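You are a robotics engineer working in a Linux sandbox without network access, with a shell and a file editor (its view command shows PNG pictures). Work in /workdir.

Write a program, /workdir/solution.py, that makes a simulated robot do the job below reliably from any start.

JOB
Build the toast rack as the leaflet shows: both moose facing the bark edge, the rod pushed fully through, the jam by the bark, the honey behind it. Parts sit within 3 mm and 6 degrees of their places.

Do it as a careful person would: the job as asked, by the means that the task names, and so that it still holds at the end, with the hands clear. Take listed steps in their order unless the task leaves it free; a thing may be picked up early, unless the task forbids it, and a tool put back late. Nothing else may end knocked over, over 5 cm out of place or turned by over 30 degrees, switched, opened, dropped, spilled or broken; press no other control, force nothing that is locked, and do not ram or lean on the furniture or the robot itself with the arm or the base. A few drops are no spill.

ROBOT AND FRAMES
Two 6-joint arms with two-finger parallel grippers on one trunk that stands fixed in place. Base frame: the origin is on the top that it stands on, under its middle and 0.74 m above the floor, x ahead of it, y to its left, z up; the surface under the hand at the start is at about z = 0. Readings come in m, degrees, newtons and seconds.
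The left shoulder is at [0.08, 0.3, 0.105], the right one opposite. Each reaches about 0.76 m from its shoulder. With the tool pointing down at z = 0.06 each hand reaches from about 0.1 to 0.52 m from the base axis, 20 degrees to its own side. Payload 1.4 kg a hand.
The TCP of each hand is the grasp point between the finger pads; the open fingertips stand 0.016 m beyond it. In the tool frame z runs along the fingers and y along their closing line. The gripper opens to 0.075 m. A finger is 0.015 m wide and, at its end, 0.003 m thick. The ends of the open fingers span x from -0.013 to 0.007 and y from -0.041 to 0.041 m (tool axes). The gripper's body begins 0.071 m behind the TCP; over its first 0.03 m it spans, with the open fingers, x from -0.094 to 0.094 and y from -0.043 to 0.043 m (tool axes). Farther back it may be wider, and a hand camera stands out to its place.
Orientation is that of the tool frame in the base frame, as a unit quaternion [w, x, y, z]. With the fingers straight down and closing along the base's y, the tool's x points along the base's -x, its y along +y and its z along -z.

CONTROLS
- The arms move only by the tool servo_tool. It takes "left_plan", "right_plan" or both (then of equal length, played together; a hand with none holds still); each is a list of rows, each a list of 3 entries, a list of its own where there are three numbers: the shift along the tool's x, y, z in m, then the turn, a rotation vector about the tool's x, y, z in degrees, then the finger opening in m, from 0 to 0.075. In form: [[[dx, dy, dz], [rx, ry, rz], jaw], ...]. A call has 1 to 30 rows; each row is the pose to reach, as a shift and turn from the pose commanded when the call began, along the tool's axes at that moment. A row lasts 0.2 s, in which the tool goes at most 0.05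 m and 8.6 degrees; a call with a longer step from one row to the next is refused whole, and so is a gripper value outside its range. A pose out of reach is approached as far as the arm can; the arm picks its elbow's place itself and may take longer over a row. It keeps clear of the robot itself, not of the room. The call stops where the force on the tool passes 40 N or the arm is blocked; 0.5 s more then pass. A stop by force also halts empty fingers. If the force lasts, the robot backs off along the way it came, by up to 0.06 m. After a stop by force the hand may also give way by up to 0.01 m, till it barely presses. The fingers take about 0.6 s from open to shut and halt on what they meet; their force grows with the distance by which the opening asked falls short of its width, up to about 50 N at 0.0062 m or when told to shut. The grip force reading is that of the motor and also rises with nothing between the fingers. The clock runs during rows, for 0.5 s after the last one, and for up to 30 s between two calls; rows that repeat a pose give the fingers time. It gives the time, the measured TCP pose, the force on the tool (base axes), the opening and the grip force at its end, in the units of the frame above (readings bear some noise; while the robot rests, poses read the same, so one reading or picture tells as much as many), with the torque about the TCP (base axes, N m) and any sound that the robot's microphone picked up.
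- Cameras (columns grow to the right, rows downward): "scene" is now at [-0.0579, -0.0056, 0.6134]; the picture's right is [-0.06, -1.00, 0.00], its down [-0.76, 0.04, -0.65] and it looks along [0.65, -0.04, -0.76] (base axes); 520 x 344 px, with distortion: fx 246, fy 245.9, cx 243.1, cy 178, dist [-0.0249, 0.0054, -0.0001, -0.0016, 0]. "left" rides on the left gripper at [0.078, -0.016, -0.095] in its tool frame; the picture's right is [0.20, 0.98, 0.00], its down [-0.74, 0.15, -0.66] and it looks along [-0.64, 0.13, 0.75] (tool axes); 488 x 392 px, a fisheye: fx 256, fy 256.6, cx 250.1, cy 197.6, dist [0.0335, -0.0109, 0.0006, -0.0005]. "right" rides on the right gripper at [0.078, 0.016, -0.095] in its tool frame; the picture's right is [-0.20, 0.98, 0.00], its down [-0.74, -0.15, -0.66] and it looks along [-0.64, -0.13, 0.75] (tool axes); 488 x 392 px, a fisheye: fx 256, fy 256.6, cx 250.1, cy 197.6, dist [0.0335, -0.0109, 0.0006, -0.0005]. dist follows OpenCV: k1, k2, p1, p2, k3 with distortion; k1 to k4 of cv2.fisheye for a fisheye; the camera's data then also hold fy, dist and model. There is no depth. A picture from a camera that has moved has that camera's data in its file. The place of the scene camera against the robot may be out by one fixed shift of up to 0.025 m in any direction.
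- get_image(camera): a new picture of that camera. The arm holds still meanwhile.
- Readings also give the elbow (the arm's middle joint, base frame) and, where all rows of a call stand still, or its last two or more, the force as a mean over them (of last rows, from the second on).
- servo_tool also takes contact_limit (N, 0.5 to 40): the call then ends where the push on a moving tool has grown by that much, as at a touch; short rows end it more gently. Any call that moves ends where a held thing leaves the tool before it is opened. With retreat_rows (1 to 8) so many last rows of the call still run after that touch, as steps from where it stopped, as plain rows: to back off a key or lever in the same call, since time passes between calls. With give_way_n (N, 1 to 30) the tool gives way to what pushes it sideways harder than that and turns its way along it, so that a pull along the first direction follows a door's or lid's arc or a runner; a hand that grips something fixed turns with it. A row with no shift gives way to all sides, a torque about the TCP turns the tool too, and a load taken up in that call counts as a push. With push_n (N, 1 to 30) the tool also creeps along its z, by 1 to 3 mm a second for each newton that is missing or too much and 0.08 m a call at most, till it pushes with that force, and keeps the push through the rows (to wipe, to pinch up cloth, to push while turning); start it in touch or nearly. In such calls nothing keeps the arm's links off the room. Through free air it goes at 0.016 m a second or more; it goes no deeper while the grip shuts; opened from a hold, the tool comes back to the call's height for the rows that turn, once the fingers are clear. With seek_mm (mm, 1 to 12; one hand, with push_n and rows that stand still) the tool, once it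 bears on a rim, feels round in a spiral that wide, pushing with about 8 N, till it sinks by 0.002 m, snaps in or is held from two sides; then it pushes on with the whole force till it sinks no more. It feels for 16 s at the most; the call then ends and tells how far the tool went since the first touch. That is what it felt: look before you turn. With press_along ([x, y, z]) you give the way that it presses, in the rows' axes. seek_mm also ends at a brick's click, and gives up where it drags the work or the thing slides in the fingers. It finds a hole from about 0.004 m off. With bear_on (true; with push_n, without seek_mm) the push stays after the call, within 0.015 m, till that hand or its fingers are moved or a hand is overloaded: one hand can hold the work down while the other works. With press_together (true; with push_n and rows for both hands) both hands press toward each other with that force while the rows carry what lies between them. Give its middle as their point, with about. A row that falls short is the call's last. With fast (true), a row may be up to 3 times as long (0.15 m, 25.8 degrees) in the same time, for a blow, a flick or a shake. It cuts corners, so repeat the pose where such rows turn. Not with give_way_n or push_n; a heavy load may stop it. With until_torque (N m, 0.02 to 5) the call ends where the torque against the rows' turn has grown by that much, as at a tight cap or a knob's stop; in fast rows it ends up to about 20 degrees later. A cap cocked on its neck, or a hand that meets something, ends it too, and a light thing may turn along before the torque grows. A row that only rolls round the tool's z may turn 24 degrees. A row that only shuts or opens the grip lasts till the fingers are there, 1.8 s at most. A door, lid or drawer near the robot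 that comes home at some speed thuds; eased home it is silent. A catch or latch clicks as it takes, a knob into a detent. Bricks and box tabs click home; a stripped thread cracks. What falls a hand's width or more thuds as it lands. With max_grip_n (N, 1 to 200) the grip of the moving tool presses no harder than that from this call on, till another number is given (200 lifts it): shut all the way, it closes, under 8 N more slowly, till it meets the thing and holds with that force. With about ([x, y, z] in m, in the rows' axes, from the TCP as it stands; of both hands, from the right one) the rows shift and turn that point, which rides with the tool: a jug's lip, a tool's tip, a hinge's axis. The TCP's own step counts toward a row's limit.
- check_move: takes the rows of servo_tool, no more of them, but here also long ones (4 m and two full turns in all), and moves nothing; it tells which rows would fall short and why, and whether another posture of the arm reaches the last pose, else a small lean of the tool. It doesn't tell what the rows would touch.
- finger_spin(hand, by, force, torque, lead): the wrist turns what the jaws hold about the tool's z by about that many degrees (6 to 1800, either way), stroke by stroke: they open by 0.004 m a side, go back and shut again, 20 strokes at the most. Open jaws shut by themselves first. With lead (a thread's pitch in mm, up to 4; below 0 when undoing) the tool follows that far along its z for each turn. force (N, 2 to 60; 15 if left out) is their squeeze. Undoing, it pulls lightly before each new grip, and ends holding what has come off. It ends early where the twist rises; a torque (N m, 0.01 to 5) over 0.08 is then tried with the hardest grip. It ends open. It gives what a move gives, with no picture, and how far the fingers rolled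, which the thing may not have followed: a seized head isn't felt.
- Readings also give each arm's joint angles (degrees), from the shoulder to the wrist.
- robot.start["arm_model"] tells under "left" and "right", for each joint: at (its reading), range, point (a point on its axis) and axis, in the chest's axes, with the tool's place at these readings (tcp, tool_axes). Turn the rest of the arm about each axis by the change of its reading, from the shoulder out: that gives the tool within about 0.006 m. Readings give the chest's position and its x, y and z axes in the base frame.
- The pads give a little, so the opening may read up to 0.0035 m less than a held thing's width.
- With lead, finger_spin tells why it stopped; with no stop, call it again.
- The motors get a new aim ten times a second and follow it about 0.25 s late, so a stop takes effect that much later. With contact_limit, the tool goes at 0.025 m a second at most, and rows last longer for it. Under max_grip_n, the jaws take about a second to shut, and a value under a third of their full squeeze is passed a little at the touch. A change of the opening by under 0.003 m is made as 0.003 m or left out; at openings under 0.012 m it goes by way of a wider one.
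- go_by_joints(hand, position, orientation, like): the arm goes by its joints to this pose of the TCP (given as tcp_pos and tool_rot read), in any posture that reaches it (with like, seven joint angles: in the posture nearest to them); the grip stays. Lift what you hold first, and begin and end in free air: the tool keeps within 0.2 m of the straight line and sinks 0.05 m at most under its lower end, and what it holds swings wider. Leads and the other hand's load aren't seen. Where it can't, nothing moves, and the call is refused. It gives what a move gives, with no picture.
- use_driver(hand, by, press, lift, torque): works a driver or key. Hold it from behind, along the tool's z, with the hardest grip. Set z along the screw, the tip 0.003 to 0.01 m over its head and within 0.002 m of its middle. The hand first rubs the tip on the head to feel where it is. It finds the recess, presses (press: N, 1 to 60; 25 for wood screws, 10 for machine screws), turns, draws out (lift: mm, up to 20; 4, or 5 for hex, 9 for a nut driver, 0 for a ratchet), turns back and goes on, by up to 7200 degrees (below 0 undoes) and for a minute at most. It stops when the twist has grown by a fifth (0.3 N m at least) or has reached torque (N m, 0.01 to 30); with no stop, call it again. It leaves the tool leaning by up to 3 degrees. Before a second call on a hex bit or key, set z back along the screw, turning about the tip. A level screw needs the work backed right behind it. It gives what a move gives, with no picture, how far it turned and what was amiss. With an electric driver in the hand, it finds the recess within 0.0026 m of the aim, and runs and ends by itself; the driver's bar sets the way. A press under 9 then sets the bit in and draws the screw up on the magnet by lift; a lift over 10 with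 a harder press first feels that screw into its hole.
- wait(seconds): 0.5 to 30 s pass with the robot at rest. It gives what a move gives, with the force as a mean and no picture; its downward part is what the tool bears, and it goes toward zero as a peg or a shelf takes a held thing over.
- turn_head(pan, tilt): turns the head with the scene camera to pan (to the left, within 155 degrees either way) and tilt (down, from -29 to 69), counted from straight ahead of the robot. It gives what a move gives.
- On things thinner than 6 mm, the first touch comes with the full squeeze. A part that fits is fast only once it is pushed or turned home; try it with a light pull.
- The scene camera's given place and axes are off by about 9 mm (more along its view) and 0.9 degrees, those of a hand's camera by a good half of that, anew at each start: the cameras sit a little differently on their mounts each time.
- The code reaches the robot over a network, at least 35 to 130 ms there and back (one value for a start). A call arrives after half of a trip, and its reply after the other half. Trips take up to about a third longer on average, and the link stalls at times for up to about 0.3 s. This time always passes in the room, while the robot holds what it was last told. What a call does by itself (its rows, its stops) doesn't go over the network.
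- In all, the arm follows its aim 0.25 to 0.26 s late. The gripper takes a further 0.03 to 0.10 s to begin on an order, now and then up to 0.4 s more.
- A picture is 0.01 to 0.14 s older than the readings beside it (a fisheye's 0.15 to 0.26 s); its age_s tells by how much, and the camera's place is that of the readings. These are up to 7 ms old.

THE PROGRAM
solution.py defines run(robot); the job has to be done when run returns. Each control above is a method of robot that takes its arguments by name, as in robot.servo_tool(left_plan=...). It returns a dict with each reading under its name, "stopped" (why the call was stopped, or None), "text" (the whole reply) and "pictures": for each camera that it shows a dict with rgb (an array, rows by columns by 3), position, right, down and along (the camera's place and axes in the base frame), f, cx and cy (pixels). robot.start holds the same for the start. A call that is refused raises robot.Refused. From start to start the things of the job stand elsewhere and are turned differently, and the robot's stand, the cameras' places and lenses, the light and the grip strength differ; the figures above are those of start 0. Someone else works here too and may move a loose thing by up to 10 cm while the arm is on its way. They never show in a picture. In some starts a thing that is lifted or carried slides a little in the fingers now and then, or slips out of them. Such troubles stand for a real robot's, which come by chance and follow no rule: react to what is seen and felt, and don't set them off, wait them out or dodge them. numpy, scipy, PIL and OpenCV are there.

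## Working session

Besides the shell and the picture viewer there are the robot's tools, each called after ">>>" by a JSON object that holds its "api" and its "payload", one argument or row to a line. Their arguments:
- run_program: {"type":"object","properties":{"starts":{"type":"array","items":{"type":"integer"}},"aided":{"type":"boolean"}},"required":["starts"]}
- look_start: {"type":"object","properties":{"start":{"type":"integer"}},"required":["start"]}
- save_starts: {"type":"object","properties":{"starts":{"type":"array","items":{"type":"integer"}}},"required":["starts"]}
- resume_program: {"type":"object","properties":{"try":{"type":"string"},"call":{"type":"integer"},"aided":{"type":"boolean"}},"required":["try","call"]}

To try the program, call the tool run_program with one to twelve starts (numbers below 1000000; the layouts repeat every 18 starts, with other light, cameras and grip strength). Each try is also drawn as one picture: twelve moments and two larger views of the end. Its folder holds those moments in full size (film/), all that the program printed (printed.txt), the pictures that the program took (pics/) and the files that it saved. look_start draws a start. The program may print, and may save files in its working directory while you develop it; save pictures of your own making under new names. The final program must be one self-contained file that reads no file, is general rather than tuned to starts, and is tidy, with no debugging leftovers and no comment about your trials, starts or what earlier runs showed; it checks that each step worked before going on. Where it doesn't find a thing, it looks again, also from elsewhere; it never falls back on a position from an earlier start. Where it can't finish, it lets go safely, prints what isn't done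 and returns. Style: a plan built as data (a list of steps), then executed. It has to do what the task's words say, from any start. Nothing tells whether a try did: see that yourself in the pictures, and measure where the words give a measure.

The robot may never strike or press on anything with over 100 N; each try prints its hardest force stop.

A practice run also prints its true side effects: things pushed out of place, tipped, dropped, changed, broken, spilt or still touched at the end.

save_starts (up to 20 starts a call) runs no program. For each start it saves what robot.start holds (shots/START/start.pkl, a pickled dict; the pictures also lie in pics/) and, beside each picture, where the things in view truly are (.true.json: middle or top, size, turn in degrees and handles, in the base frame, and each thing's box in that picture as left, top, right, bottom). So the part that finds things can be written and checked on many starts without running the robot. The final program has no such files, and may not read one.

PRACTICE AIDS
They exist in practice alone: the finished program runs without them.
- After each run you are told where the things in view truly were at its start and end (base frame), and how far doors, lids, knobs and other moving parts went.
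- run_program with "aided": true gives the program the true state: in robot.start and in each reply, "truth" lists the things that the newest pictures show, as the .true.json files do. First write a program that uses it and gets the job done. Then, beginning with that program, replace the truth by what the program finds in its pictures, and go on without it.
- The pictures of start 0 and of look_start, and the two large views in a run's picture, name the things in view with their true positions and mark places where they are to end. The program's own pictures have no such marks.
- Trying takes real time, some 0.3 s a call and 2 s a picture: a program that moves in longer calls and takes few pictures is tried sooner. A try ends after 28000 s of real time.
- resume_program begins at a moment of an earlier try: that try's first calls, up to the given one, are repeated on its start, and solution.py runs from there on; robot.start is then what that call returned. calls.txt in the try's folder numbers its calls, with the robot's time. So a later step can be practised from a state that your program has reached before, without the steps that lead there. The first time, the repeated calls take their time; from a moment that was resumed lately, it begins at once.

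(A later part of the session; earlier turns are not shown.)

```bash
cd /workdir; cat src/f_move.py
```

```text
# ---------------------------------------------------------------- moving

def hand_balls(hand, gap):
    """Centres and radii of balls that stand for a hand; the fingers are points on their surface."""
    elbow, knee, tip, pad, heel, far = FINGER
    lines = [[FINGER_ROOT[1], elbow, knee, tip, (-9, 2.6, 15), (-26, 7.4, -12), (-50, 24.5, -53), FINGER_ROOT[3]],
             [FINGER_ROOT[0], (7, 1, -12), pad, heel, far, FINGER_ROOT[2]],
             [(-1, 2.6, 15), (-4, 7.4, -12), (-12, 24.5, -53)], [(-15, 7.4, -12), (-31, 24.5, -53)]]
    finger = np.concatenate([along(line, 7.0, closed=False)[0] for line in lines] + [[tip, pad, heel]]) + (0, gap / 2, 0)
    balls = [(*point * (1, side, 1), 0) for point in finger for side in (1, -1)]
    balls += [(x, y, -85, 19) for x in (-7, -31, -55, -79) for y in (-36, -12, 12, 36)]
    balls += [(-44, 0, z, 32) for z in (-120, -145, -170)]
    side = 1 if hand == "right" else -1
    balls += [(96, 19 * side, -116, 25)] + [(x, 0.15 * (x + 44) * side, -127, 9) for x in (0, 20, 40, 60)]
    return np.array(balls)


def arm_balls(arm, joints):
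    """Balls for the forearm and wrist, and balls for the upper arm and its foot."""
    links = arm.links(joints)
    foot, shoulder, elbow, wrist, knuckle = (link[..., :3, 3] for link in links[:5])

    def chain(a, b, count, radius):
        centres = np.moveaxis(np.linspace(a, b, count), 0, -2)
        return np.concatenate([centres, np.full(centres.shape[:-1] + (1,), radius)], -1)
    return (np.concatenate([chain(elbow, wrist, 8, 38), chain(wrist, knuckle, 3, 42)], -2),
            np.concatenate([chain(foot, shoulder, 4, 48), chain(shoulder, elbow, 8, 38)], -2))


def other_hand(hand):
    return HANDS[1 - HANDS.index(hand)]


def coarse(balls):
    """All true balls, but only some of the points."""
    radii = balls[..., 3].reshape(-1, balls.shape[-2])[0]
    return balls[..., (radii > 0) | (np.arange(len(radii)) % 9 == 0), :]


def gap_between(balls, others):
    lengths = norm(balls[..., :, None, :3] - others[..., None, :, :3], axis=-1)
    return (lengths - balls[..., :, None, 3] - others[..., None, :, 3]).min((-1, -2))


class Motion:
    """Moves the hands to true poses, around what is believed to stand on the table."""

    HEAD_POST = np.array([(-20 - z / 15, 0, z, 45) for z in range(0, 600, 40)])

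    def __init__(self, robot):
        self.robot = robot
        self.arms = {hand: Arm(robot.start, hand) for hand in HANDS}
        self.belief = Belief(self.arms)
        self.asked = {hand: OPEN for hand in HANDS}
        self.held = {hand: None for hand in HANDS}
        self.parked = {hand: False for hand in HANDS}
        self.gap, self.mount, self.last_seen, self.stroke = {}, {}, {}, []
        self.missing, self.fence = {"block", *PACKING, *JARS}, np.inf
        self.rng = np.random.default_rng(0)
        self.read(robot.start)
        for hand in HANDS:
            self.mount[hand] = inv(self.arms[hand].pose(self.belief.joints[hand])) @ camera_pose(robot.start["pictures"][hand])
            self.belief.put(hand + " camera", hand, self.mount[hand], spread((3.5, 3.5, 6), 0.4))

    @property
    def floor(self):
        """The height that the hands stay above while the places of some things are not known."""
        return max((90.0 if name in PARTS else 170.0 for name in self.missing), default=0.0)

    def lose(self, name):
        self.missing.add(name)
        self.last_seen[name] = self.belief.middle(name)
        self.belief.forget(name)

    def read(self, reply):
        self.reply, self.joints, self.moved = reply, {}, True
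        for hand in HANDS:
            pose = frame(Rotation.from_quat(np.roll(reply[hand + "_tool_rot"], -1)).as_matrix(),
                         np.array(reply[hand + "_tcp_pos"]) * 1000)
            self.joints[hand], self.gap[hand] = self.arms[hand].joints(pose), reply[hand + "_finger_gap"] * 1000
        self.present()
        for hand, name in self.held.items():
            if name and self.gap[hand] < 2.5:
                self.held[hand] = None
                if self.belief.things[name].parent == hand:
                    self.lose(name)
                raise Trouble(f"the {name} slipped out of the {hand} hand")

    def present(self):
        """Brings the belief back to the newest readings."""
        for hand in HANDS:
            self.belief.note_joints(hand, self.joints[hand])

    def picture(self, hand):
        data = self.robot.get_image(camera=hand)["pictures"][hand]
        self.joints[hand] = self.arms[hand].joints(camera_pose(data) @ inv(self.mount[hand]))
        self.present()
        return Picture(data, hand, self.joints, self.gap)

    def leeway(self, hand, joints):
        """Degrees that the motors have left at true joint angles."""
        return self.arms[hand].leeway(joints - self.belief.joint_error(hand, joints))

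    def clearance(self, hand, joints, gap=None, but=(), stances=None, floor=0.0):
        """Least distance of arm, hand and load from all else at each of the joint angles; stances are the other arm's."""
        arm, held, other = self.arms[hand], self.held[hand], other_hand(hand)
        local = hand_balls(hand, self.gap[hand] if gap is None else gap)
        if held and held not in but:
            load = self.belief.things[held]
            local = np.r_[local, np.insert(apply(load.local, load.shape.cloud), 3, 0, 1)]
        centres = apply(arm.pose(joints), local[:, :3])
        tool = np.concatenate([centres, np.broadcast_to(local[:, 3:], centres.shape[:-1] + (1,))], -1)
        fore, upper = arm_balls(arm, joints)
        balls = np.concatenate([tool, fore], -2)
        room = np.minimum(balls[..., 2] - floor, (self.fence + balls[..., 2] * 0.6 - balls[..., 0]) * 0.85) - balls[..., 3]
        for _, shape, back in self.belief.solids(but=[held, *but]):
            points = apply(back, balls[..., :3])
            near = (np.abs(points - shape.middle) - np.ptp(shape.corners, axis=0) / 2).max(-1) < balls[..., 3] + 30
            room[near] = np.minimum(room[near], shape.distance(points[near]) - balls[near, 3])
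        fixed, theirs = self.HEAD_POST, coarse(hand_balls(other, self.gap[other]))
        for stance in [self.belief.true_joints(other), *self.stroke] if stances is None else stances:
            placed = np.c_[apply(self.arms[other].pose(stance), theirs[:, :3]), theirs[:, 3]]
            fixed = np.concatenate([placed, *arm_balls(self.arms[other], stance), fixed])
        return np.minimum.reduce([room.min(-1), gap_between(coarse(balls), fixed) - 10, gap_between(coarse(tool), upper) + 5,
                                  np.full(len(room), 30.0)])

    def travelled(self, hand, joints):
        """Millimetres that the hand sweeps from each of the joint angles to the next."""
        return norm(np.diff(apply(self.arms[hand].pose(joints), [(0, 0, 60), (100, 0, -120), (-90, 0, -90)]), axis=0), axis=-1).max(-1)

    def route(self, hand, goal):
        """Joint angles from here to the goal that keep clear of everything, or None."""
        arm, ends = self.arms[hand], np.array([self.belief.true_joints(hand), goal])
        places, rooms = arm.pose(ends)[:, :3, 3], {floor: self.clearance(hand, ends, floor=floor) for floor in (0.0, self.floor)}

        def clear(joints):
            away = norm(arm.pose(joints)[:, None, :3, 3] - places, axis=-1)
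            return np.all([self.clearance(hand, joints, floor=floor) >= np.minimum((room + 0.25 * away).min(1), 16) - 1.5
                           for floor, room in rooms.items()], 0)

        def leg(a, b):
            return np.linspace(a, b, int(self.travelled(hand, np.linspace(a, b, 5)).sum() / 9) + 2)

        if clear(leg(*ends)).all():
            return leg(*ends)
        for width in (1.0, 1.5, 2.0):
            nodes = [ends[0] + (ends[1] - ends[0]) * self.rng.random((150, 1))
                     + width * self.rng.normal((0, -10, -3, -12, 0, 0), (8, 9, 10, 14, 12, 15), (150, 6))]
            for pose in arm.pose(ends):
                sideways = self.rng.normal(0, 45, (50, 3)) + (0, 0, 45)
                sideways -= np.outer(sideways @ pose[:3, 1], pose[:3, 1])
                nodes.append(arm.joints(frame(origin=sideways) @ pose @ turn("y", self.rng.normal(0, 10 * width, 50))))
            nodes = np.concatenate(nodes)
            nodes = nodes[self.leeway(hand, nodes) > 2]
            nodes = np.r_[ends, nodes[clear(nodes)]]
            costs = norm((nodes[:, None] - nodes) * (1.5, 1.5, 1.2, 0.8, 0.6, 0.4), axis=-1) ** 1.3 + 25
            legs = {}
            while len(legs) < 120:
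                _, before = dijkstra(costs, indices=1, return_predecessors=True)
                order = [0]
                while order[-1] > 1 or len(order) == 1:
                    order.append(before[order[-1]])
                if order[-1] < 0:
                    break
                for pair in zip(order, order[1:]):
                    if pair not in legs:
                        legs[pair] = leg(*nodes[list(pair)])
                        if not clear(legs[pair]).all():
                            costs[pair] = costs[pair[::-1]] = np.inf
                            break
                else:
                    return np.concatenate([ends[:1]] + [legs[pair][1:] for pair in zip(order, order[1:])])
        return None

    def follow(self, hand, joints, **options):
        """Plays true joint angles, one to a row; tells whether all of them were played."""
        arm, self.parked[hand] = self.arms[hand], False
        read = joints - self.belief.joint_error(hand, joints - self.belief.joint_error(hand, joints))
        poses, last = arm.pose(read), arm.pose(self.joints[hand])
        for first in range(0, len(poses), 30):
            twists = to_twist(inv(last) @ poses[first:first + 30])
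            rows = [[list(twist[:3] / 1000), list(np.degrees(twist[3:])), self.asked[hand] / 1000] for twist in twists]
            self.read(self.robot.servo_tool(**{hand + "_plan": rows}, **options))
            last = poses[first:first + 30][-1]
            if self.reply["stopped"] or any("out of reach" in key for key in self.reply):
                return False
        return True

    def paced(self, hand, joints, speeds):
        """Spreads rows along a path for the given speeds in millimetres a second, easing in and out."""
        lengths = self.travelled(hand, joints)
        turns = np.degrees(norm(to_twist(inv(self.arms[hand].pose(joints[:-1])) @ self.arms[hand].pose(joints[1:]))[:, 3:], axis=1))
        clock = np.r_[0, np.cumsum(np.maximum(lengths / (0.2 * speeds), turns / 7) + 1e-6)]
        count = int(clock[-1]) + 1
        ticks = np.r_[0.4, np.arange(1, count), count - 0.3, count] * clock[-1] / count
        return np.stack([np.interp(ticks, clock, column) for column in joints.T], -1)

    def slide(self, hand, *goals, speed=60.0, **options):
        """Goes straight from pose to pose."""
        arm, poses = self.arms[hand], [self.belief.pose(hand)]
        for goal in goals:
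            start, twist = poses[-1], to_twist(inv(poses[-1]) @ goal)
            poses += list(start @ from_twist(np.linspace(0, 1, int(norm(twist / spread(8, 4))) + 2)[1:, None] * twist))
        joints = arm.joints(np.array(poses))
        if np.isnan(joints).any():
            raise NoWay(f"the {hand} arm cannot reach that far")
        return self.follow(hand, self.paced(hand, joints, speed), **options)

    def travel(self, hand, goal, gap=None):
        """Goes to a pose by a clear route, slowly where things are near; the fingers narrow before it or widen after it."""
        target = self.arms[hand].joints(goal)
        if gap is not None and gap < self.asked[hand]:
            self.set_gap(hand, gap)
        for _ in range(3):
            joints = self.route(hand, target) if self.leeway(hand, target) > 0 else None
            if joints is None:
                break
            speeds = np.clip(self.clearance(hand, joints[1:]) * 7, 50, 150 if self.held[hand] else 210)
            if self.follow(hand, self.paced(hand, joints, speeds)):
                if gap is not None and gap > self.asked[hand]:
                    self.set_gap(hand, gap)
                return
            if self.reply["stopped"]:
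                raise Trouble(f"the {hand} hand met something on its way")
        raise NoWay(f"the {hand} hand found no clear way")

    def seek(self, hand, way, width):
        """Presses along a direction and feels round until what is held sinks in."""
        still = [[[0, 0, 0], [0, 0, 0], self.asked[hand] / 1000]] * 2
        press_along = list(way @ self.belief.pose(hand)[:3, :3])
        self.read(self.robot.servo_tool(**{hand + "_plan": still}, push_n=6, seek_mm=width, press_along=press_along))

    def set_gap(self, hand, gap, **options):
        self.asked[hand] = gap
        self.read(self.robot.servo_tool(**{hand + "_plan": [[[0, 0, 0], [0, 0, 0], gap / 1000]] * 2}, **options))
```

```bash
cd /workdir; cat src/g_look.py
```

```text
# ---------------------------------------------------------------- looking

def yaw_of(pose):
    return np.degrees(np.arctan2(pose[1, 0], pose[0, 0]))


class Looker(Motion):
    """Chooses viewpoints and takes pictures."""

    def __init__(self, robot):
        super().__init__(robot)
        self.album = deque(maxlen=20)

    def rest(self):
        """Lets the arms settle after a move."""
        if self.moved:
            self.read(self.robot.wait(seconds=0.5))
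            self.moved = False

    def snap(self, hand, *names, least=0.5):
        """Takes a picture from where the hand is; gives those of the named things that fit in it."""
        self.rest()
        if not self.missing:
            self.album.clear()
        self.album.append(self.picture(hand))
        return [name for name in names if self.belief.observe(self.album[-1], name, least)]

    def landmarks(self):
        return [name for name, thing in self.belief.things.items()
                if thing.shape in (BLOCK, *LINE_UP) and thing.parent not in HANDS and name not in self.missing]

    def look(self, hand, *names):
        """Refreshes the places of the named things and of all that stands near; gives those of the named that were seen."""
        eye = self.belief.pose(hand + " camera")[:3, 3]
        near = [name for name in self.landmarks() if name not in names and norm(self.belief.pose(name)[:3, 3] - eye) < 300]
        seen = self.snap(hand, *names)
        for name in near:
            self.belief.observe(self.album[-1], name, 0.75)
        return seen

    def view(self, hand, target, distance=(170, 380), slant=(10, 55), heading=(-180, 180), unlike=()):
        """Takes the camera to where it sees a point in the free part of its picture, unlike the given pictures."""
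        arm, count = self.arms[hand], 5000
        self.make_way(hand)
        mount = self.belief.things[hand + " camera"].local
        draw = lambda limits: self.rng.uniform(*limits, count)
        headings, lengths = draw(heading), draw(distance)
        sights = shift(*target) @ turn("z", headings) @ turn("y", -draw(slant)) @ turn("z", draw((-40, 40))) @ DOWN
        cameras = sights @ shift(z=-lengths) @ turn("z", 90) @ turn("x", -draw((12, 28))) @ turn("y", draw((-15, 15)))
        tools = cameras @ inv(mount)
        joints = arm.joints(tools)
        usable = (arm.leeway(joints) > 7) & (np.minimum(tools[:, 2, 3], cameras[:, 2, 3] - 20) > self.floor + 37)
        costs = lengths / 100 + norm(joints - self.belief.true_joints(hand), axis=1) / 150
        for picture in unlike:
            if picture.hand == hand:
                apart = norm(cameras[:, :3, 3] - (arm.pose(picture.joints[hand]) @ mount)[:3, 3], axis=1)
                costs += 3 * np.exp(-apart / 70) + 3 * np.exp(-norm(joints - picture.joints[hand], axis=1) / 35)
        order = np.array([k for k in np.argsort(costs) if usable[k]], int)
        groups = (order[k:k + 40] for k in range(0, len(order), 40))
        roomy = (k for group in groups for k in group[self.clearance(hand, joints[group], floor=self.floor) > 20][:2])
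        for k in islice(roomy, 4):
            with suppress(NoWay):
                self.travel(hand, arm.pose(joints[k]))
                return True
        return False

    def views(self, hand, target, count, pictures=None, **limits):
        """Goes to one new view of a place after another; what is taken at each is added to the pictures."""
        pictures = [] if pictures is None else pictures
        for _ in range(count):
            if self.view(hand, target, unlike=pictures, **limits):
                yield
                pictures.append(self.album[-1])

    def close_views(self, target, count, **limits):
        """Pictures of a place from several sides, each tied to the block and the panels that it shows."""
        hand, pictures = self.free_hand(target), []
        for _ in self.views(hand, target, count, pictures, **limits):
            self.snap(hand, *self.landmarks(), least=0.75)
        return pictures

    def free_hand(self, point):
        return min(HANDS, key=lambda hand: (bool(self.held[hand]), norm(self.arms[hand].base - point)))

    def rise(self, hand):
        """Lifts a hand straight up above all that may stand on the table."""
        pose = self.belief.pose(hand)
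        swing = turn("z", -self.joints[hand][0])
        for lean in (20, 25, 30, 35, 40):
            goal = frame((swing @ turn("y", -lean) @ inv(swing) @ pose)[:3, :3], (*pose[:2, 3], 215))
            if self.leeway(hand, self.arms[hand].joints(goal)) > 6:
                break
        self.slide(hand, goal, speed=150)

    def stand_by(self, hand):
        """Takes a hand to its own side, high above the parts."""
        side = 1 if hand == "left" else -1
        self.travel(hand, shift(*self.arms[hand].base) @ turn("z", 18 * side) @ shift(230, 0, 235) @ turn("y", -25) @ DOWN)
        self.parked[hand] = True

    def make_way(self, hand):
        """Takes the other hand out of the way unless it holds something."""
        other = other_hand(hand)
        if not self.parked[other] and not self.held[other]:
            self.stand_by(other)


# ---------------------------------------------------------------- finding

class Finder(Looker):
    """Finds the things of the job, at first and again whenever one is not where it was."""

    def __init__(self, robot):
        super().__init__(robot)
        self.calibrated, self.surveyed = set(), set()

    def pose_at(self, place):
        return self.belief.pose(place.parent) @ place.local

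    def offset(self, name, place):
        """The twist from a place to a thing."""
        return to_twist(inv(self.pose_at(place)) @ self.belief.pose(name))

    def prepare(self):
        """Learns how the cameras sit, and the errors of each arm from its views of the block."""
        for hand in HANDS:
            if hand not in self.calibrated:
                self.rise(hand)
        for hand in HANDS:
            if hand not in self.calibrated:
                self.calibrate_camera(hand)
                self.calibrated.add(hand)
        for hand in HANDS:
            if hand not in self.surveyed:
                self.find_block(hand, moved=False)
                self.surveyed.add(hand)
                self.missing.discard("block")

    def find_parts(self):
        for name in ("block", *PACKING, *PARTS):
            if name in PARTS and np.isinf(self.fence):
                self.find_leaflet()
            if name in self.missing:
                self.locate(name)

    def locate(self, name):
        """Makes sure of a thing and tells whether it was where believed; if not, finds it and what it stood on anew."""
        self.missing.add(name)
        there = name in self.belief.things and self.confirm(name)
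        if not there:
            parent = name in self.belief.things and self.belief.things[name].parent
            if not parent or self.locate(parent) or not self.confirm(name):
                if name == "block":
                    self.find_block(self.free_hand(self.belief.middle(name)), moved=True)
                elif name in PACKING:
                    self.find_board(name)
                else:
                    self.find_loose(name)
        self.missing.discard(name)
        return there

    def confirm(self, name):
        """Tells whether a thing, or for a board anything on it, shows where it is believed to be."""
        target = self.belief.middle(name)
        hand, names = self.free_hand(target), [name, *self.belief.children(name) * (name in PACKING)]
        return any(self.snap(hand, *names, least=0.65) for _ in self.views(hand, target, 3))

    def calibrate_camera(self, hand):
        """Learns how the camera sits on the hand from the fingers, seen against the wall."""
        fits = 0
        for lean, gap in ((55, OPEN), (55, 30), (40, OPEN), (65, 50), (25, OPEN)):
            self.asked[hand] = gap
            self.travel(hand, shift(*self.arms[hand].base) @ shift(300, 0, 290) @ turn("y", -lean - 15) @ DOWN)
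            fits += len(self.snap(hand, hand, least=0.7))
            if fits == 2:
                return
        raise Trouble(f"the {hand} camera does not see its fingers")

    def find_block(self, hand, moved):
        """Finds the block with one hand and fits it in several views; unless it has moved, any shift is the arm's error."""
        belief, side, pictures = self.belief, 1 if hand == "left" else -1, []
        for attempt, y in enumerate((100, 0, 200, -120, 50, 150)):
            known = "block" in belief.things
            centre = belief.pose("block")[:3, 3] if known else np.array([310, y * side, BLOCK_HEIGHT])
            if not self.view(hand, centre, distance=(260, 400), unlike=pictures):
                continue
            self.snap(hand)
            pictures.append(self.album[-1])
            anew = moved or not known or attempt > 1
            yaws = np.arange(-45, 46, 3) if attempt < 4 else np.arange(-180, 180, 3)
            if known and not anew:
                yaws = yaw_of(belief.pose("block")) + np.arange(-12, 13, 3)
            attitudes = [shift(z=BLOCK_HEIGHT + rise) @ turn("z", yaw) for yaw in yaws for rise in (-18, -9, 0, 9, 18)]
            for _, guess in sweep(belief, pictures[-1:], [(BLOCK, np.eye(4))], attitudes, centre, (130, 210) if anew else 75)[:5]:
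                trial = belief.copy()
                if anew:
                    trial.put("block", None, shift(z=BLOCK_HEIGHT - guess[2, 3]) @ guess, spread((60, 60, 0.3), (0.1, 0.1, 20)), BLOCK)
                if trial.observe(pictures[-1], "block", 0.7, guess):
                    belief.adopt(trial)
                    for _ in self.views(hand, belief.pose("block")[:3, 3], 4, pictures, distance=(200, 400), slant=(5, 55)):
                        self.snap(hand, "block", least=0.65)
                    return
        raise Trouble(f"the {hand} camera did not find the block")

    def find_board(self, name):
        """Finds a parts board by what stands on it; the moose board usually lies to the left of the block."""
        belief, side, packing = self.belief, 1 if name == "moose board" else -1, PACKING[name]
        if name in belief.things:
            packing = {part: (PARTS[part], belief.things[part].local) for part in belief.children(name)}
        parts = list(packing.values()) or [(BOARD, np.eye(4))]
        for offset in (280, 330, 220, -280):
            centre = belief.pose("block")[:3, 3] + (30, offset * side, 10)
            hand, pictures = self.free_hand(centre), []
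            for _ in self.views(hand, centre, 3, pictures, distance=(250, 360), slant=(35, 62), heading=(-45, 45)):
                self.snap(hand, "block", least=0.65)
            attitudes = [turn("z", yaw) for yaw in np.arange(-30, 31, 2.5)]
            for _, guess in sweep(belief, pictures, parts, attitudes, centre - (40, 0, 0), (110, 120))[:2]:
                trial = belief.copy()
                trial.put(name, None, guess, spread((5, 5, 0.3), (0.1, 0.1, 2.5)), BOARD)
                for part, (shape, local) in packing.items():
                    trial.put(part, name, local, spread(2, 1) if shape is ROD else spread((0.4, 0.4, 0.3), (0.7, 0.2, 0.6)), shape)
                seen = {part for picture in pictures for part in packing or [name] if trial.observe(picture, part)}
                if len(seen) >= max(len(packing) - 1, 1):
                    belief.adopt(trial)
                    self.present()
                    self.missing |= packing.keys() - seen
                    return
        raise Trouble(f"the {name} was not found")

    def find_leaflet(self):
        """Finds the leaflet in the pictures at hand; if it is not in them, the hands stay short of the boards' far edge."""
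        belief, pictures = self.belief, list(self.album)[-12::2]
        self.fence = belief.pose("moose board")[0, 3] + 150
        attitudes = [turn("z", yaw) for yaw in np.arange(-10, 11, 2.5)]
        for _, guess in sweep(belief, pictures, [(LEAFLET, np.eye(4))], attitudes, belief.pose("block")[:3, 3] + (190, -25, 0), 90)[:2]:
            trial = belief.copy()
            trial.put("leaflet", None, guess, spread((6, 6, 0.5), (0.1, 0.3, 2.5)), LEAFLET)
            if sum(trial.observe(picture, "leaflet", 0.4) > 0 for picture in pictures) > 1:
                belief.put("leaflet", None, trial.pose("leaflet"), spread(2, 0.5), LEAFLET)
                self.fence = belief.pose("leaflet")[0, 3] + 60
                break
        self.present()

    def find_loose(self, name):
        """Looks for a part by its colour: in the pictures at hand, where it was last seen, and all over the table."""
        if name in self.belief.things:
            self.lose(name)
        near = [self.last_seen[name] * (1, 1, 0)] * 2 if name in self.last_seen else [None]
        tried = []
        for place in near + [(x, y, 0) for y in (350, 150, 550, -50, -250, -450) for x in (230, 430)]:
            pictures = self.album if place is None else self.close_views(place, 2, distance=(250, 420))
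            for spot in coloured_spots(self.belief, pictures, PARTS[name])[:4]:
                if all(norm(spot - other) > 30 for other in tried):
                    tried.append(spot)
                    if self.fit_loose(name, self.close_views(spot, 3), spot):
                        return
        raise Trouble(f"the {name} was not found")

    def fit_loose(self, name, pictures, near):
        """Fits a part near a place, whichever way it lies."""
        shape, best = PARTS[name], (0.5, None)
        for place, sigma, bonus in (jar_guesses if name in JARS else flat_guesses)(self.belief, pictures, shape, near):
            trial = self.belief.copy()
            trial.put(name, *place, sigma, shape)
            shares = sorted(trial.observe(picture, name, 0.4) for picture in pictures)[-3:]
            if len(shares) > 1 and shares[-2]:
                best = max(best, (np.mean(shares) + bonus, trial), key=lambda entry: entry[0])
        if best[1]:
            self.belief.adopt(best[1])
        self.present()
        return bool(best[1])
```

```bash
cd /workdir; cat src/h_hold.py src/i_grips.py
```

```text
# ---------------------------------------------------------------- taking and leaving

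UP = np.array([0.0, 0.0, 1.0])
LIFT = 22.0

# A hand's pose in a thing's frame, the thing's width between the fingers, and the place that this grip takes it to.
Grip = namedtuple("Grip", "hand pose width place")


def coming_gap(width):
    return min(width + (26 if width > 41 or width < 20 else 18), OPEN - 4)


def leaving_gap(width):
    return width + 7


class Handler(Finder):
    """Takes things up, passes them from hand to hand, sets them into their places and lets them go."""

    def holder(self, name):
        return next((hand for hand in HANDS if self.held[hand] == name), None)

    def margins(self, hand, name, pose, grips, gap, sink=0.0):
        """How well each grip suits a thing at a pose, from 1 for roomy to 0 for not at all; the fingers may sink onto what is below."""
        arm, tools = self.arms[hand], pose @ grips @ shift(z=-sink)
        joints, balls = arm.joints(tools), hand_balls(hand, gap)
        margins = (np.minimum(self.leeway(hand, joints), self.leeway(hand, arm.joints(shift(z=LIFT) @ tools))) - 2.5) / 10
        usable = np.flatnonzero(margins > 0)
        for some in (usable[k:k + 300] for k in range(0, len(usable), 300)):
            own = PARTS[name].distance(apply(grips[some], balls[:, :3])) - balls[:, 3]
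            room = np.minimum(self.clearance(hand, joints[some], gap, but=[name], stances=[]), own[:, balls[:, 3] > 0].min(1))
            margins[some] = np.minimum(margins[some], np.where(own.min(1) > 1, (room - 1.5) / 6, 0))
        return np.clip(margins, 0, 1) * (1 - np.abs(tools[:, 2, 1]) / 4 - (1 + tools[:, 2, 2]) / 10)

    def way_out(self, hand, tool, gap=None, room=18.0):
        """The pose, straight up or back from a tight spot, at which the hand has room to travel."""
        arm, lengths, best = self.arms[hand], np.arange(0, 130, 5.0), (-np.inf, tool)
        for way in (UP, unit(UP - tool[:3, 2]), -tool[:3, 2], unit(-tool[:3, 2] * (1, 1, 0.3))):
            tools = frame(origin=way * lengths[:, None]) @ tool
            joints = arm.joints(tools)
            count = np.cumprod(self.leeway(hand, joints) > 1.5).sum()
            if count:
                rooms = self.clearance(hand, joints[:count], gap)
                least = np.minimum.accumulate(np.minimum(rooms, 7))
                merits = np.where(least > min(rooms[0], 4) - 2.5, np.minimum(rooms, room) + least - lengths[:count] / 60 + way[2], -np.inf)
                best = max(best, (merits.max(), tools[merits.argmax()]), key=lambda entry: entry[0])
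        return best[1]

    def withdraw(self, hand):
        self.slide(hand, self.way_out(hand, self.belief.pose(hand)), speed=50)

    def expect(self, name):
        """Looks for a thing from elsewhere after it did not show, and gives the step up if it has moved."""
        if not self.locate(name):
            raise Trouble(f"the {name} was not where it had been")

    def reach(self, name, grip, insist):
        """Brings the open fingers around a thing by eye; if it insists on seeing the thing and does not, it backs off."""
        belief, hand, gap = self.belief, grip.hand, coming_gap(grip.width)
        self.make_way(hand)
        self.travel(hand, self.way_out(hand, belief.pose(name) @ grip.pose, gap), gap)
        seen = self.look(hand, name)
        note("before", seen)
        for _ in range(3):
            if insist and not seen:
                self.withdraw(hand)
                return False
            self.slide(hand, belief.pose(name) @ grip.pose, speed=25, contact_limit=15)
            seen = self.look(hand, name)
            miss = to_twist(inv(belief.pose(name) @ grip.pose) @ belief.pose(hand))
            note("at", seen, miss * (1, 1, 1, 57.3, 57.3, 57.3))
            if (seen or not insist) and norm(miss / spread((3, 1.5, 3), 1.5), np.inf) < 1:
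                break
        return True

    def grasp(self, name, grip):
        """Shuts the fingers on a thing, which then rides on the hand."""
        belief, hand = self.belief, grip.hand
        if not self.reach(name, grip, insist=not self.holder(name)):
            self.expect(name)
            self.reach(name, grip, insist=False)
        self.set_gap(hand, 0.0)
        note("shut", self.gap[hand])
        if not grip.width - 5 < self.gap[hand] < grip.width + 3:
            self.set_gap(hand, coming_gap(grip.width))
            self.missing |= {name} - set(self.held.values())
            raise Trouble(f"the fingers missed the {name}")
        miss = to_twist(inv(belief.pose(name) @ grip.pose) @ belief.pose(hand))
        tool = grip.pose @ from_twist(miss * (1, 0, 1, 0, 1, 0))
        belief.put(name, hand, inv(tool), spread((0.7, 0.25, 0.7), (0.3, 0.7, 0.3)), about=tool)
        self.held[hand], self.grip = name, grip

    def take(self, name, grip):
        """Grips a thing and lifts it out of its place."""
        axis = self.belief.pose(name)[:3, 2]
        self.grasp(name, grip)
        self.slide(grip.hand, frame(origin=(axis if axis[2] > 0.9 else UP) * LIFT) @ self.belief.pose(grip.hand), speed=25)

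    def hand_over(self, name, meeting, grip):
        """Holds a thing out at the given pose of the tool, for the other hand to take."""
        giver = self.holder(name)
        self.make_way(giver)
        self.travel(giver, meeting)
        self.doubt_hold(giver, 3)
        note("shown", self.look(giver, name))
        self.grasp(name, grip)
        self.release(giver)
        self.stand_by(giver)

    def release(self, hand):
        """Opens the fingers a little and draws the hand away."""
        self.held[hand] = None
        self.set_gap(hand, leaving_gap(self.gap[hand] + 0.8))
        self.withdraw(hand)

    def doubt_hold(self, hand, scale):
        """Allows that what a hand holds has slid or swung between the fingers."""
        name = self.held[hand]
        self.belief.loosen(name, scale * spread((1.0, 0.1, 1.0), (0.1, 1.5, 0.1)), inv(self.belief.things[name].local))

    def carrying(self, hand, pose):
        """The tool's pose when what it holds is at a pose."""
        return pose @ inv(self.belief.things[self.held[hand]].local)

    def insert(self, hand, place):
        """Lowers what is held into a slot or well, lets it go there, and makes sure that it stands."""
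        belief, name = self.belief, self.held[hand]
        for insist in (True, False):
            self.make_way(hand)
            self.travel(hand, self.way_out(hand, self.carrying(hand, self.pose_at(place) @ shift(z=LIFT))))
            self.doubt_hold(hand, 1)
            seen = self.look(hand, place.parent, name)
            note("way in", seen)
            if place.parent in seen or not insist:
                break
            self.expect(place.parent)
        if name not in seen:
            self.check_hold(hand)
        for attempt, aside in enumerate((0, 0, 0, 0.9, -0.9, 1.8, -1.8)):
            self.lower(hand, place, aside, corner=0 if name in JARS or not attempt + FORCE_CORNER else self.free_corner(hand, place, attempt))
            if self.offset(name, place)[2] > 6 and name in JARS:
                self.seek(hand, -UP, 5)
            if self.offset(name, place)[2] > 6:
                self.doubt_hold(hand, 3)
                note("again", self.look(hand, place.parent, name), self.offset(name, place) * (1, 1, 1, 57.3, 57.3, 57.3))
            if self.offset(name, place)[2] < 6:
                break
            self.slide(hand, shift(z=10) @ belief.pose(hand), speed=25)
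            if attempt == 1:
                self.check_hold(hand)
        else:
            raise Trouble(f"the {name} did not go in")
        belief.put(name, place.parent, place.local, spread((0.5, 0.5, 2), (1.5, 1, 0.7)))
        self.release(hand)
        seen = self.look(hand, name)
        note("placed", name, seen, self.offset(name, place) * (1, 1, 1, 57.3, 57.3, 57.3))
        if not seen:
            self.locate(name)
        if not self.stands(name, place):
            raise Trouble(f"the {name} does not stand right")

    def stands(self, name, place):
        """Tells whether a thing is believed to be at a place, at any turn that looks the same."""
        if name not in self.belief.things or self.holder(name):
            return False
        offsets = to_twist(inv(self.pose_at(place) @ KINDS[PARTS[name]].turns) @ self.belief.pose(name))
        return bool((np.abs(offsets) < spread(3, (5, 5, 5.5))).all(1).any())

    def check_hold(self, hand):
        """Looks with both cameras at how a thing sits in the hand."""
        name, other = self.held[hand], other_hand(hand)
        self.doubt_hold(hand, 5)
        for _ in self.views(other, self.belief.middle(name), 2, distance=(170, 320), slant=(30, 75)):
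            note("second opinion", self.look(other, name))
        self.look(hand, name)
        self.make_way(hand)

    def free_corner(self, hand, place, attempt):
        """Which corner of a tab to lead with: each in turn, as far as there is room to tilt."""
        name = self.held[hand]
        grip = inv(self.belief.things[name].local)[None]
        room = lambda corner: self.margins(hand, name, self.pose_at(place) @ shift(z=10) @ turn("y", 10 * corner), grip, self.gap[hand] + 4)[0]
        return max((1, -1) if attempt % 2 else (-1, 1), key=lambda corner: min(room(corner), 0.3))

    def lower(self, hand, place, aside, corner):
        """Lines a foot up over its hole and lowers it until it bears: straight, or one corner first and then upright."""
        belief, name = self.belief, self.held[hand]
        foot = shift(corner * TAB_WIDTH / 2, 0, PARTS[name].corners[:, 2].min())
        tolerance = spread((1.0, 1.0, 2.5), (2.5, 2.5, 20)) if name in JARS else spread((1.5 if corner else 0.6, 0.5, 2.5), (1.2, 1.0, 0.7))

        def aim(depth, outward=-5.0, tilt=10.0):
            return self.pose_at(place) @ shift(corner * outward, aside, TAB_DEPTH - depth) @ foot @ turn("y", corner * tilt)

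        tool = lambda *where: self.carrying(hand, aim(*where) @ inv(foot))
        miss = lambda depth: to_twist(inv(aim(depth)) @ belief.pose(name) @ foot)
        for _ in range(4):
            self.slide(hand, tool(-4), speed=40)
            seen = self.look(hand, place.parent)
            note("hover", corner, aside, len(seen), miss(-4) * (1, 1, 1, 57.3, 57.3, 57.3))
            if norm(miss(-4) / tolerance, np.inf) < 1:
                break
        self.slide(hand, tool(1), tool(8 if corner else TAB_DEPTH + 2), speed=12, contact_limit=8)
        note("down", -miss(0)[2], self.reply[hand + "_ft_force"])
        if corner and miss(0)[2] < -2.5:
            self.slide(hand, tool(5, 3.5), tool(4, 3.5, 4), tool(5, 3, 0), tool(9, 1, 0), tool(TAB_DEPTH + 2, 0, 0), speed=15, contact_limit=12)
            note("upright", self.offset(name, place) * (1, 1, 1, 57.3, 57.3, 57.3), self.reply[hand + "_ft_force"])


# ---------------------------------------------------------------- choosing grips

# Tool poses in a thing's frame, how well each is liked, the width between the fingers, and how far these sink onto what is below.
Grips = namedtuple("Grips", "poses likes width sink")

# The turns that leave a thing as it looks, the grips that set it into its place, and others that can pick it up.
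Kind = namedtuple("Kind", "turns usual spare")


def combinations(*choices):
    return np.array([np.hstack(row) for row in product(*choices)]).T


def edge_grips(x, z, across, width, sides):
    """Grips across two edges of a panel that lies flat, with the fingertips just past its far face."""
    face, side, lean = combinations((90, -90), sides, range(-18, 37, 9))
    tips = turn("y", lean) @ shift(1, 0, -14)
    tips = shift(z=THICKNESS / 2 + 1.5 - apply(tips, FINGER)[..., 2].max(1)) @ tips
    return Grips(shift(x, 0, z) @ turn("x", face) @ turn("z", across + side) @ tips, 1 - np.abs(lean - 15) / 80 - z / 150, width, 5.5)


def panel_kind(shape):
    top = shape.corners[:, 2].max()
    if shape is MOOSE:
        turns, sides, spots = [0], (0, 180), [(0, 49), (-18, 56), (-22, 67)]
        edges = [(5, 32.5, 90, 54.3), (31, 29.6, 0, 59.3)]
    else:
        turns, sides, spots = [0, 180], (0,), [(0, z) for z in np.arange(46, top - 7, 6)]
        edges = [(0, 24 + 0.338 * (top - 22), 90, 56.2), (0, 25 + 0.649 * (top - 22), 90, 38.4)]
    x, z, side, tilt = combinations(spots, sides, range(-20, 75, 5))
    poses = shift(x, 0, z) @ turn("z", side) @ turn("y", -tilt) @ DOWN
    usual = Grips(poses, 1 - np.abs(tilt - 25) / 250 - (z + np.abs(x)) / 400, THICKNESS, 0.0)
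    x, z, side, tilt = combinations(range(-33, 34, 11), (-6, 7, 16, *range(49 if shape is MOOSE else 29, 100, 10)), sides, range(0, 360, 20))
    poses = shift(x, 0, z) @ turn("z", side) @ turn("y", -tilt) @ DOWN @ shift(z=-8)
    inside, behind = shape.section.distance(*apply(poses, [(0, 0, 8), (0, 0, -16)]).T[::2])
    keep = (inside < -4.5) & (behind > 0)
    faces = Grips(poses[keep], 1 - z[keep] / 150, THICKNESS, 0.0)
    return Kind(turn("z", turns), usual, [faces, *(edge_grips(*edge, (0, 180)) for edge in [(0, -10.5, 90, TAB_WIDTH), *edges])])


def rod_grips(spots, leans, width):
    z, depth, side, lean = combinations(spots, (0, 180), leans)
    return Grips(shift(z=z) @ turn("y", 90 - lean) @ turn("z", side) @ shift(z=depth - 16), 1 - np.abs(lean - 15) / 200 - np.abs(depth - 10) / 15, width, 0.0)


def jar_grips(heights, tilts):
    height, tilt = combinations(heights, tilts)
    likes = 1 - np.abs((tilt + 90) % 180 - 90) / 200 - np.abs(height) / 100
    return Grips(shift(z=height) @ turn("y", tilt) @ DOWN, likes, 42.6, 0.0)


AROUND = turn("z", np.arange(0, 360, 10.0))
KINDS = {shape: panel_kind(shape) for shape in (MOOSE, SMALL_FIR, MEDIUM_FIR, TALL_FIR)}
KINDS[ROD] = Kind(AROUND, rod_grips([(-11, 10), (-11, 5)], range(0, 45, 5), 18.0), [rod_grips([(45, 4), (75, 3)], range(-30, 31, 15), 7.6)])
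KINDS |= {jar: Kind(AROUND, jar_grips((20, 12, 4), range(-60, 61, 15)), [jar_grips((-18, -10), range(105, 256, 15))]) for jar in JARS.values()}


def best_of(merits):
    return np.unravel_index(merits.argmax(), merits.shape)


class Planner(Handler):
    """Finds grips that take a thing to its goal: at once, by way of a free seat, or from hand to hand."""

    def rate(self, name, poses, grips, gap):
        """The margins at all of a thing's poses, for each hand, each turn of the thing that looks the same, and each grip."""
        turns = KINDS[PARTS[name]].turns
        around = (turns[:, None] @ grips.poses).reshape(-1, 4, 4)
        margins = [np.min([self.margins(hand, name, pose, around, gap, grips.sink) for pose in poses], 0) for hand in HANDS]
        return np.reshape(margins, (len(HANDS), len(turns), -1))

    def free_seats(self, name):
        shape = PARTS[name]
        seats = [Place(board, seat @ turn("z", flip)) for board in PACKING for seat in SEATS for flip in (0, 180)[:1 + (shape is MOOSE)]]
        others = self.belief.solids(but=[*PACKING, *self.held.values()])
        return [seat for seat in seats if min(other.distance(apply(back @ self.pose_at(seat), shape.cloud)).min() for _, other, back in others) > 5]

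    def prospects(self, name, goals, taking):
        """The places to go to first, and for each of them, each hand, turn and usual grip, how well that leads to the goals."""
        usual = KINDS[PARTS[name]].usual
        places, worth = goals[:1], [self.rate(name, [*map(self.pose_at, goals)], usual, leaving_gap(usual.width))]
        if (taking * worth[0].max(1)).max() < 0.3 and isinstance(PARTS[name], Prism):
            places += self.free_seats(name)
            seats = [self.rate(name, [self.pose_at(seat)], usual, coming_gap(usual.width)) for seat in places[1:]]
            for _ in range(2):
                onward = np.max(worth, (0, 2))
                worth[1:] = [0.3 * margins * (margins.max(1) * onward).max() for margins in seats]
        return places, np.array(worth) * usual.likes

    def usual_grip(self, name, choice, places, worth):
        """The usual grip of a choice of hand, turn and number, with the best place for it."""
        (hand, first, number), (turns, usual, _) = choice, KINDS[PARTS[name]]
        which, last = best_of(worth[:, hand, :, number])
        place = Place(places[which].parent, places[which].local @ turns[last] @ inv(turns[first]))
        return Grip(HANDS[hand], turns[first] @ usual.poses[number], usual.width, place)

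    def choose_grip(self, name, goals):
        """The best grip to pick a thing up with, and its merit; one without a place is only good for passing the thing on."""
        (turns, usual, spare), here = KINDS[PARTS[name]], [self.belief.pose(name)]
        taking = self.rate(name, here, usual, coming_gap(usual.width))
        places, worth = self.prospects(name, goals, taking.max(1))
        merits = taking * worth.max((0, 2))[:, None]
        best = merits.max(), self.usual_grip(name, best_of(merits), places, worth)
        if best[0] < 0.02:
            onward = 0.01 + 0.02 * worth.max((0, 2, 3))[::-1, None, None]
            for grips in (usual, *spare):
                merits = self.rate(name, here, grips, coming_gap(grips.width)) * grips.likes * onward
                hand, first, number = best_of(merits)
                grip = Grip(HANDS[hand], turns[first] @ grips.poses[number], grips.width, None)
                best = max(best, (merits.max(), grip), key=lambda entry: entry[0])
        return best

    def choose_handover(self, name, goals):
        """A pose for the hand that holds a thing and a grip for the other, a usual one if there is room for it."""
        turns, usual, spare = KINDS[PARTS[name]]
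        taker = 1 - HANDS.index(self.holder(name))
        places, worth = self.prospects(name, goals, np.eye(2)[taker, :, None])
        for grips, merits in ((usual, worth[:, taker].max((0, 1))), (spare[0], spare[0].likes), (usual, usual.likes)):
            around = (turns[:, None] @ grips.poses).reshape(-1, 4, 4)
            found = self.meeting(name, around, np.tile(merits, len(turns)), coming_gap(grips.width))
            if found:
                grip = Grip(HANDS[taker], around[found[1]], grips.width, None)
                if merits is not grips.likes:
                    grip = self.usual_grip(name, (taker, *divmod(found[1], len(merits))), places, worth)
                return found[0], grip
        raise Trouble(f"the {name} cannot be passed to the other hand")

    def meeting(self, name, grips, merits, gap):
        """A pose for the hand that holds a thing at which the other reaches one of the grips, and that grip's number."""
        giver, local = self.holder(name), self.belief.things[name].local
        taker = other_hand(giver)
        mine, theirs = hand_balls(giver, leaving_gap(self.gap[giver]))[::2], hand_balls(taker, gap)[::2]
        own = (PARTS[name].distance(apply(grips, theirs[:, :3])) - theirs[:, 3]).min(1)
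        apart = np.array([gap_between(mine, np.c_[apply(local @ grip, theirs[:, :3]), theirs[:, 3]]) for grip in grips])
        merits = merits * np.clip((apart - 15) / 15, 0, 1) * (own > 2)
        if merits.max() <= 0:
            return None
        poses = frame(Rotation.random(30000, self.rng).as_matrix(), self.rng.uniform((220, -200, 150), (420, 200, 330), (30000, 3)))
        poses = poses[self.leeway(giver, self.arms[giver].joints(poses @ inv(local))) > 8].repeat(20, 0)
        numbers = self.rng.choice(len(grips), len(poses), p=merits ** 2 / (merits ** 2).sum())
        tools = {giver: poses @ inv(local), taker: poses @ grips[numbers]}
        ends = {hand: [self.arms[hand].joints(tools[hand] @ shift(z=-back)) for back in (0, 50)] for hand in HANDS}
        leeway = np.min([self.leeway(hand, joints) for hand in HANDS for joints in ends[hand]], 0)
        scores = np.minimum(leeway, 20) / 20 * merits[numbers] / merits.max() - poses[:, 2, 3] / 1000
        for k in [k for k in np.argsort(-scores)[:300] if leeway[k] > 6]:
            giving, taking = (np.array([joints[k] for joints in ends[hand]]) for hand in (giver, taker))
            if self.clearance(giver, giving).min() > 20 and self.clearance(taker, taking, gap, [name], giving[:1]).min() > 5:
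                return tools[giver][k], numbers[k]
        return None

    def fetch(self, name, goals, grip=None):
        """Gets a thing into a hand with a grip that suits its goals, and gives that grip."""
        for _ in range(8):
            hand = self.holder(name)
            if not hand:
                merit, grip = (1, grip) if grip else self.choose_grip(name, goals)
                note("take", name, merit, grip.hand, grip.pose[:3, 3], grip.pose[:3, 2], grip.width, grip.place and grip.place.parent)
                if merit <= 0:
                    raise Trouble(f"no grip picks the {name} up")
                self.take(name, grip)
            elif not self.grip.place:
                meeting, grip = self.choose_handover(name, goals)
                note("pass", meeting[:3, 3], grip.hand, grip.pose[:3, 3], grip.pose[:3, 2], grip.place and grip.place.parent)
                self.hand_over(name, meeting, grip)
            elif self.grip.place.parent in PACKING:
                self.insert(hand, self.grip.place)
            else:
                return self.grip
            grip = None
        raise Trouble(f"the {name} did not come into a fitting grip")
```

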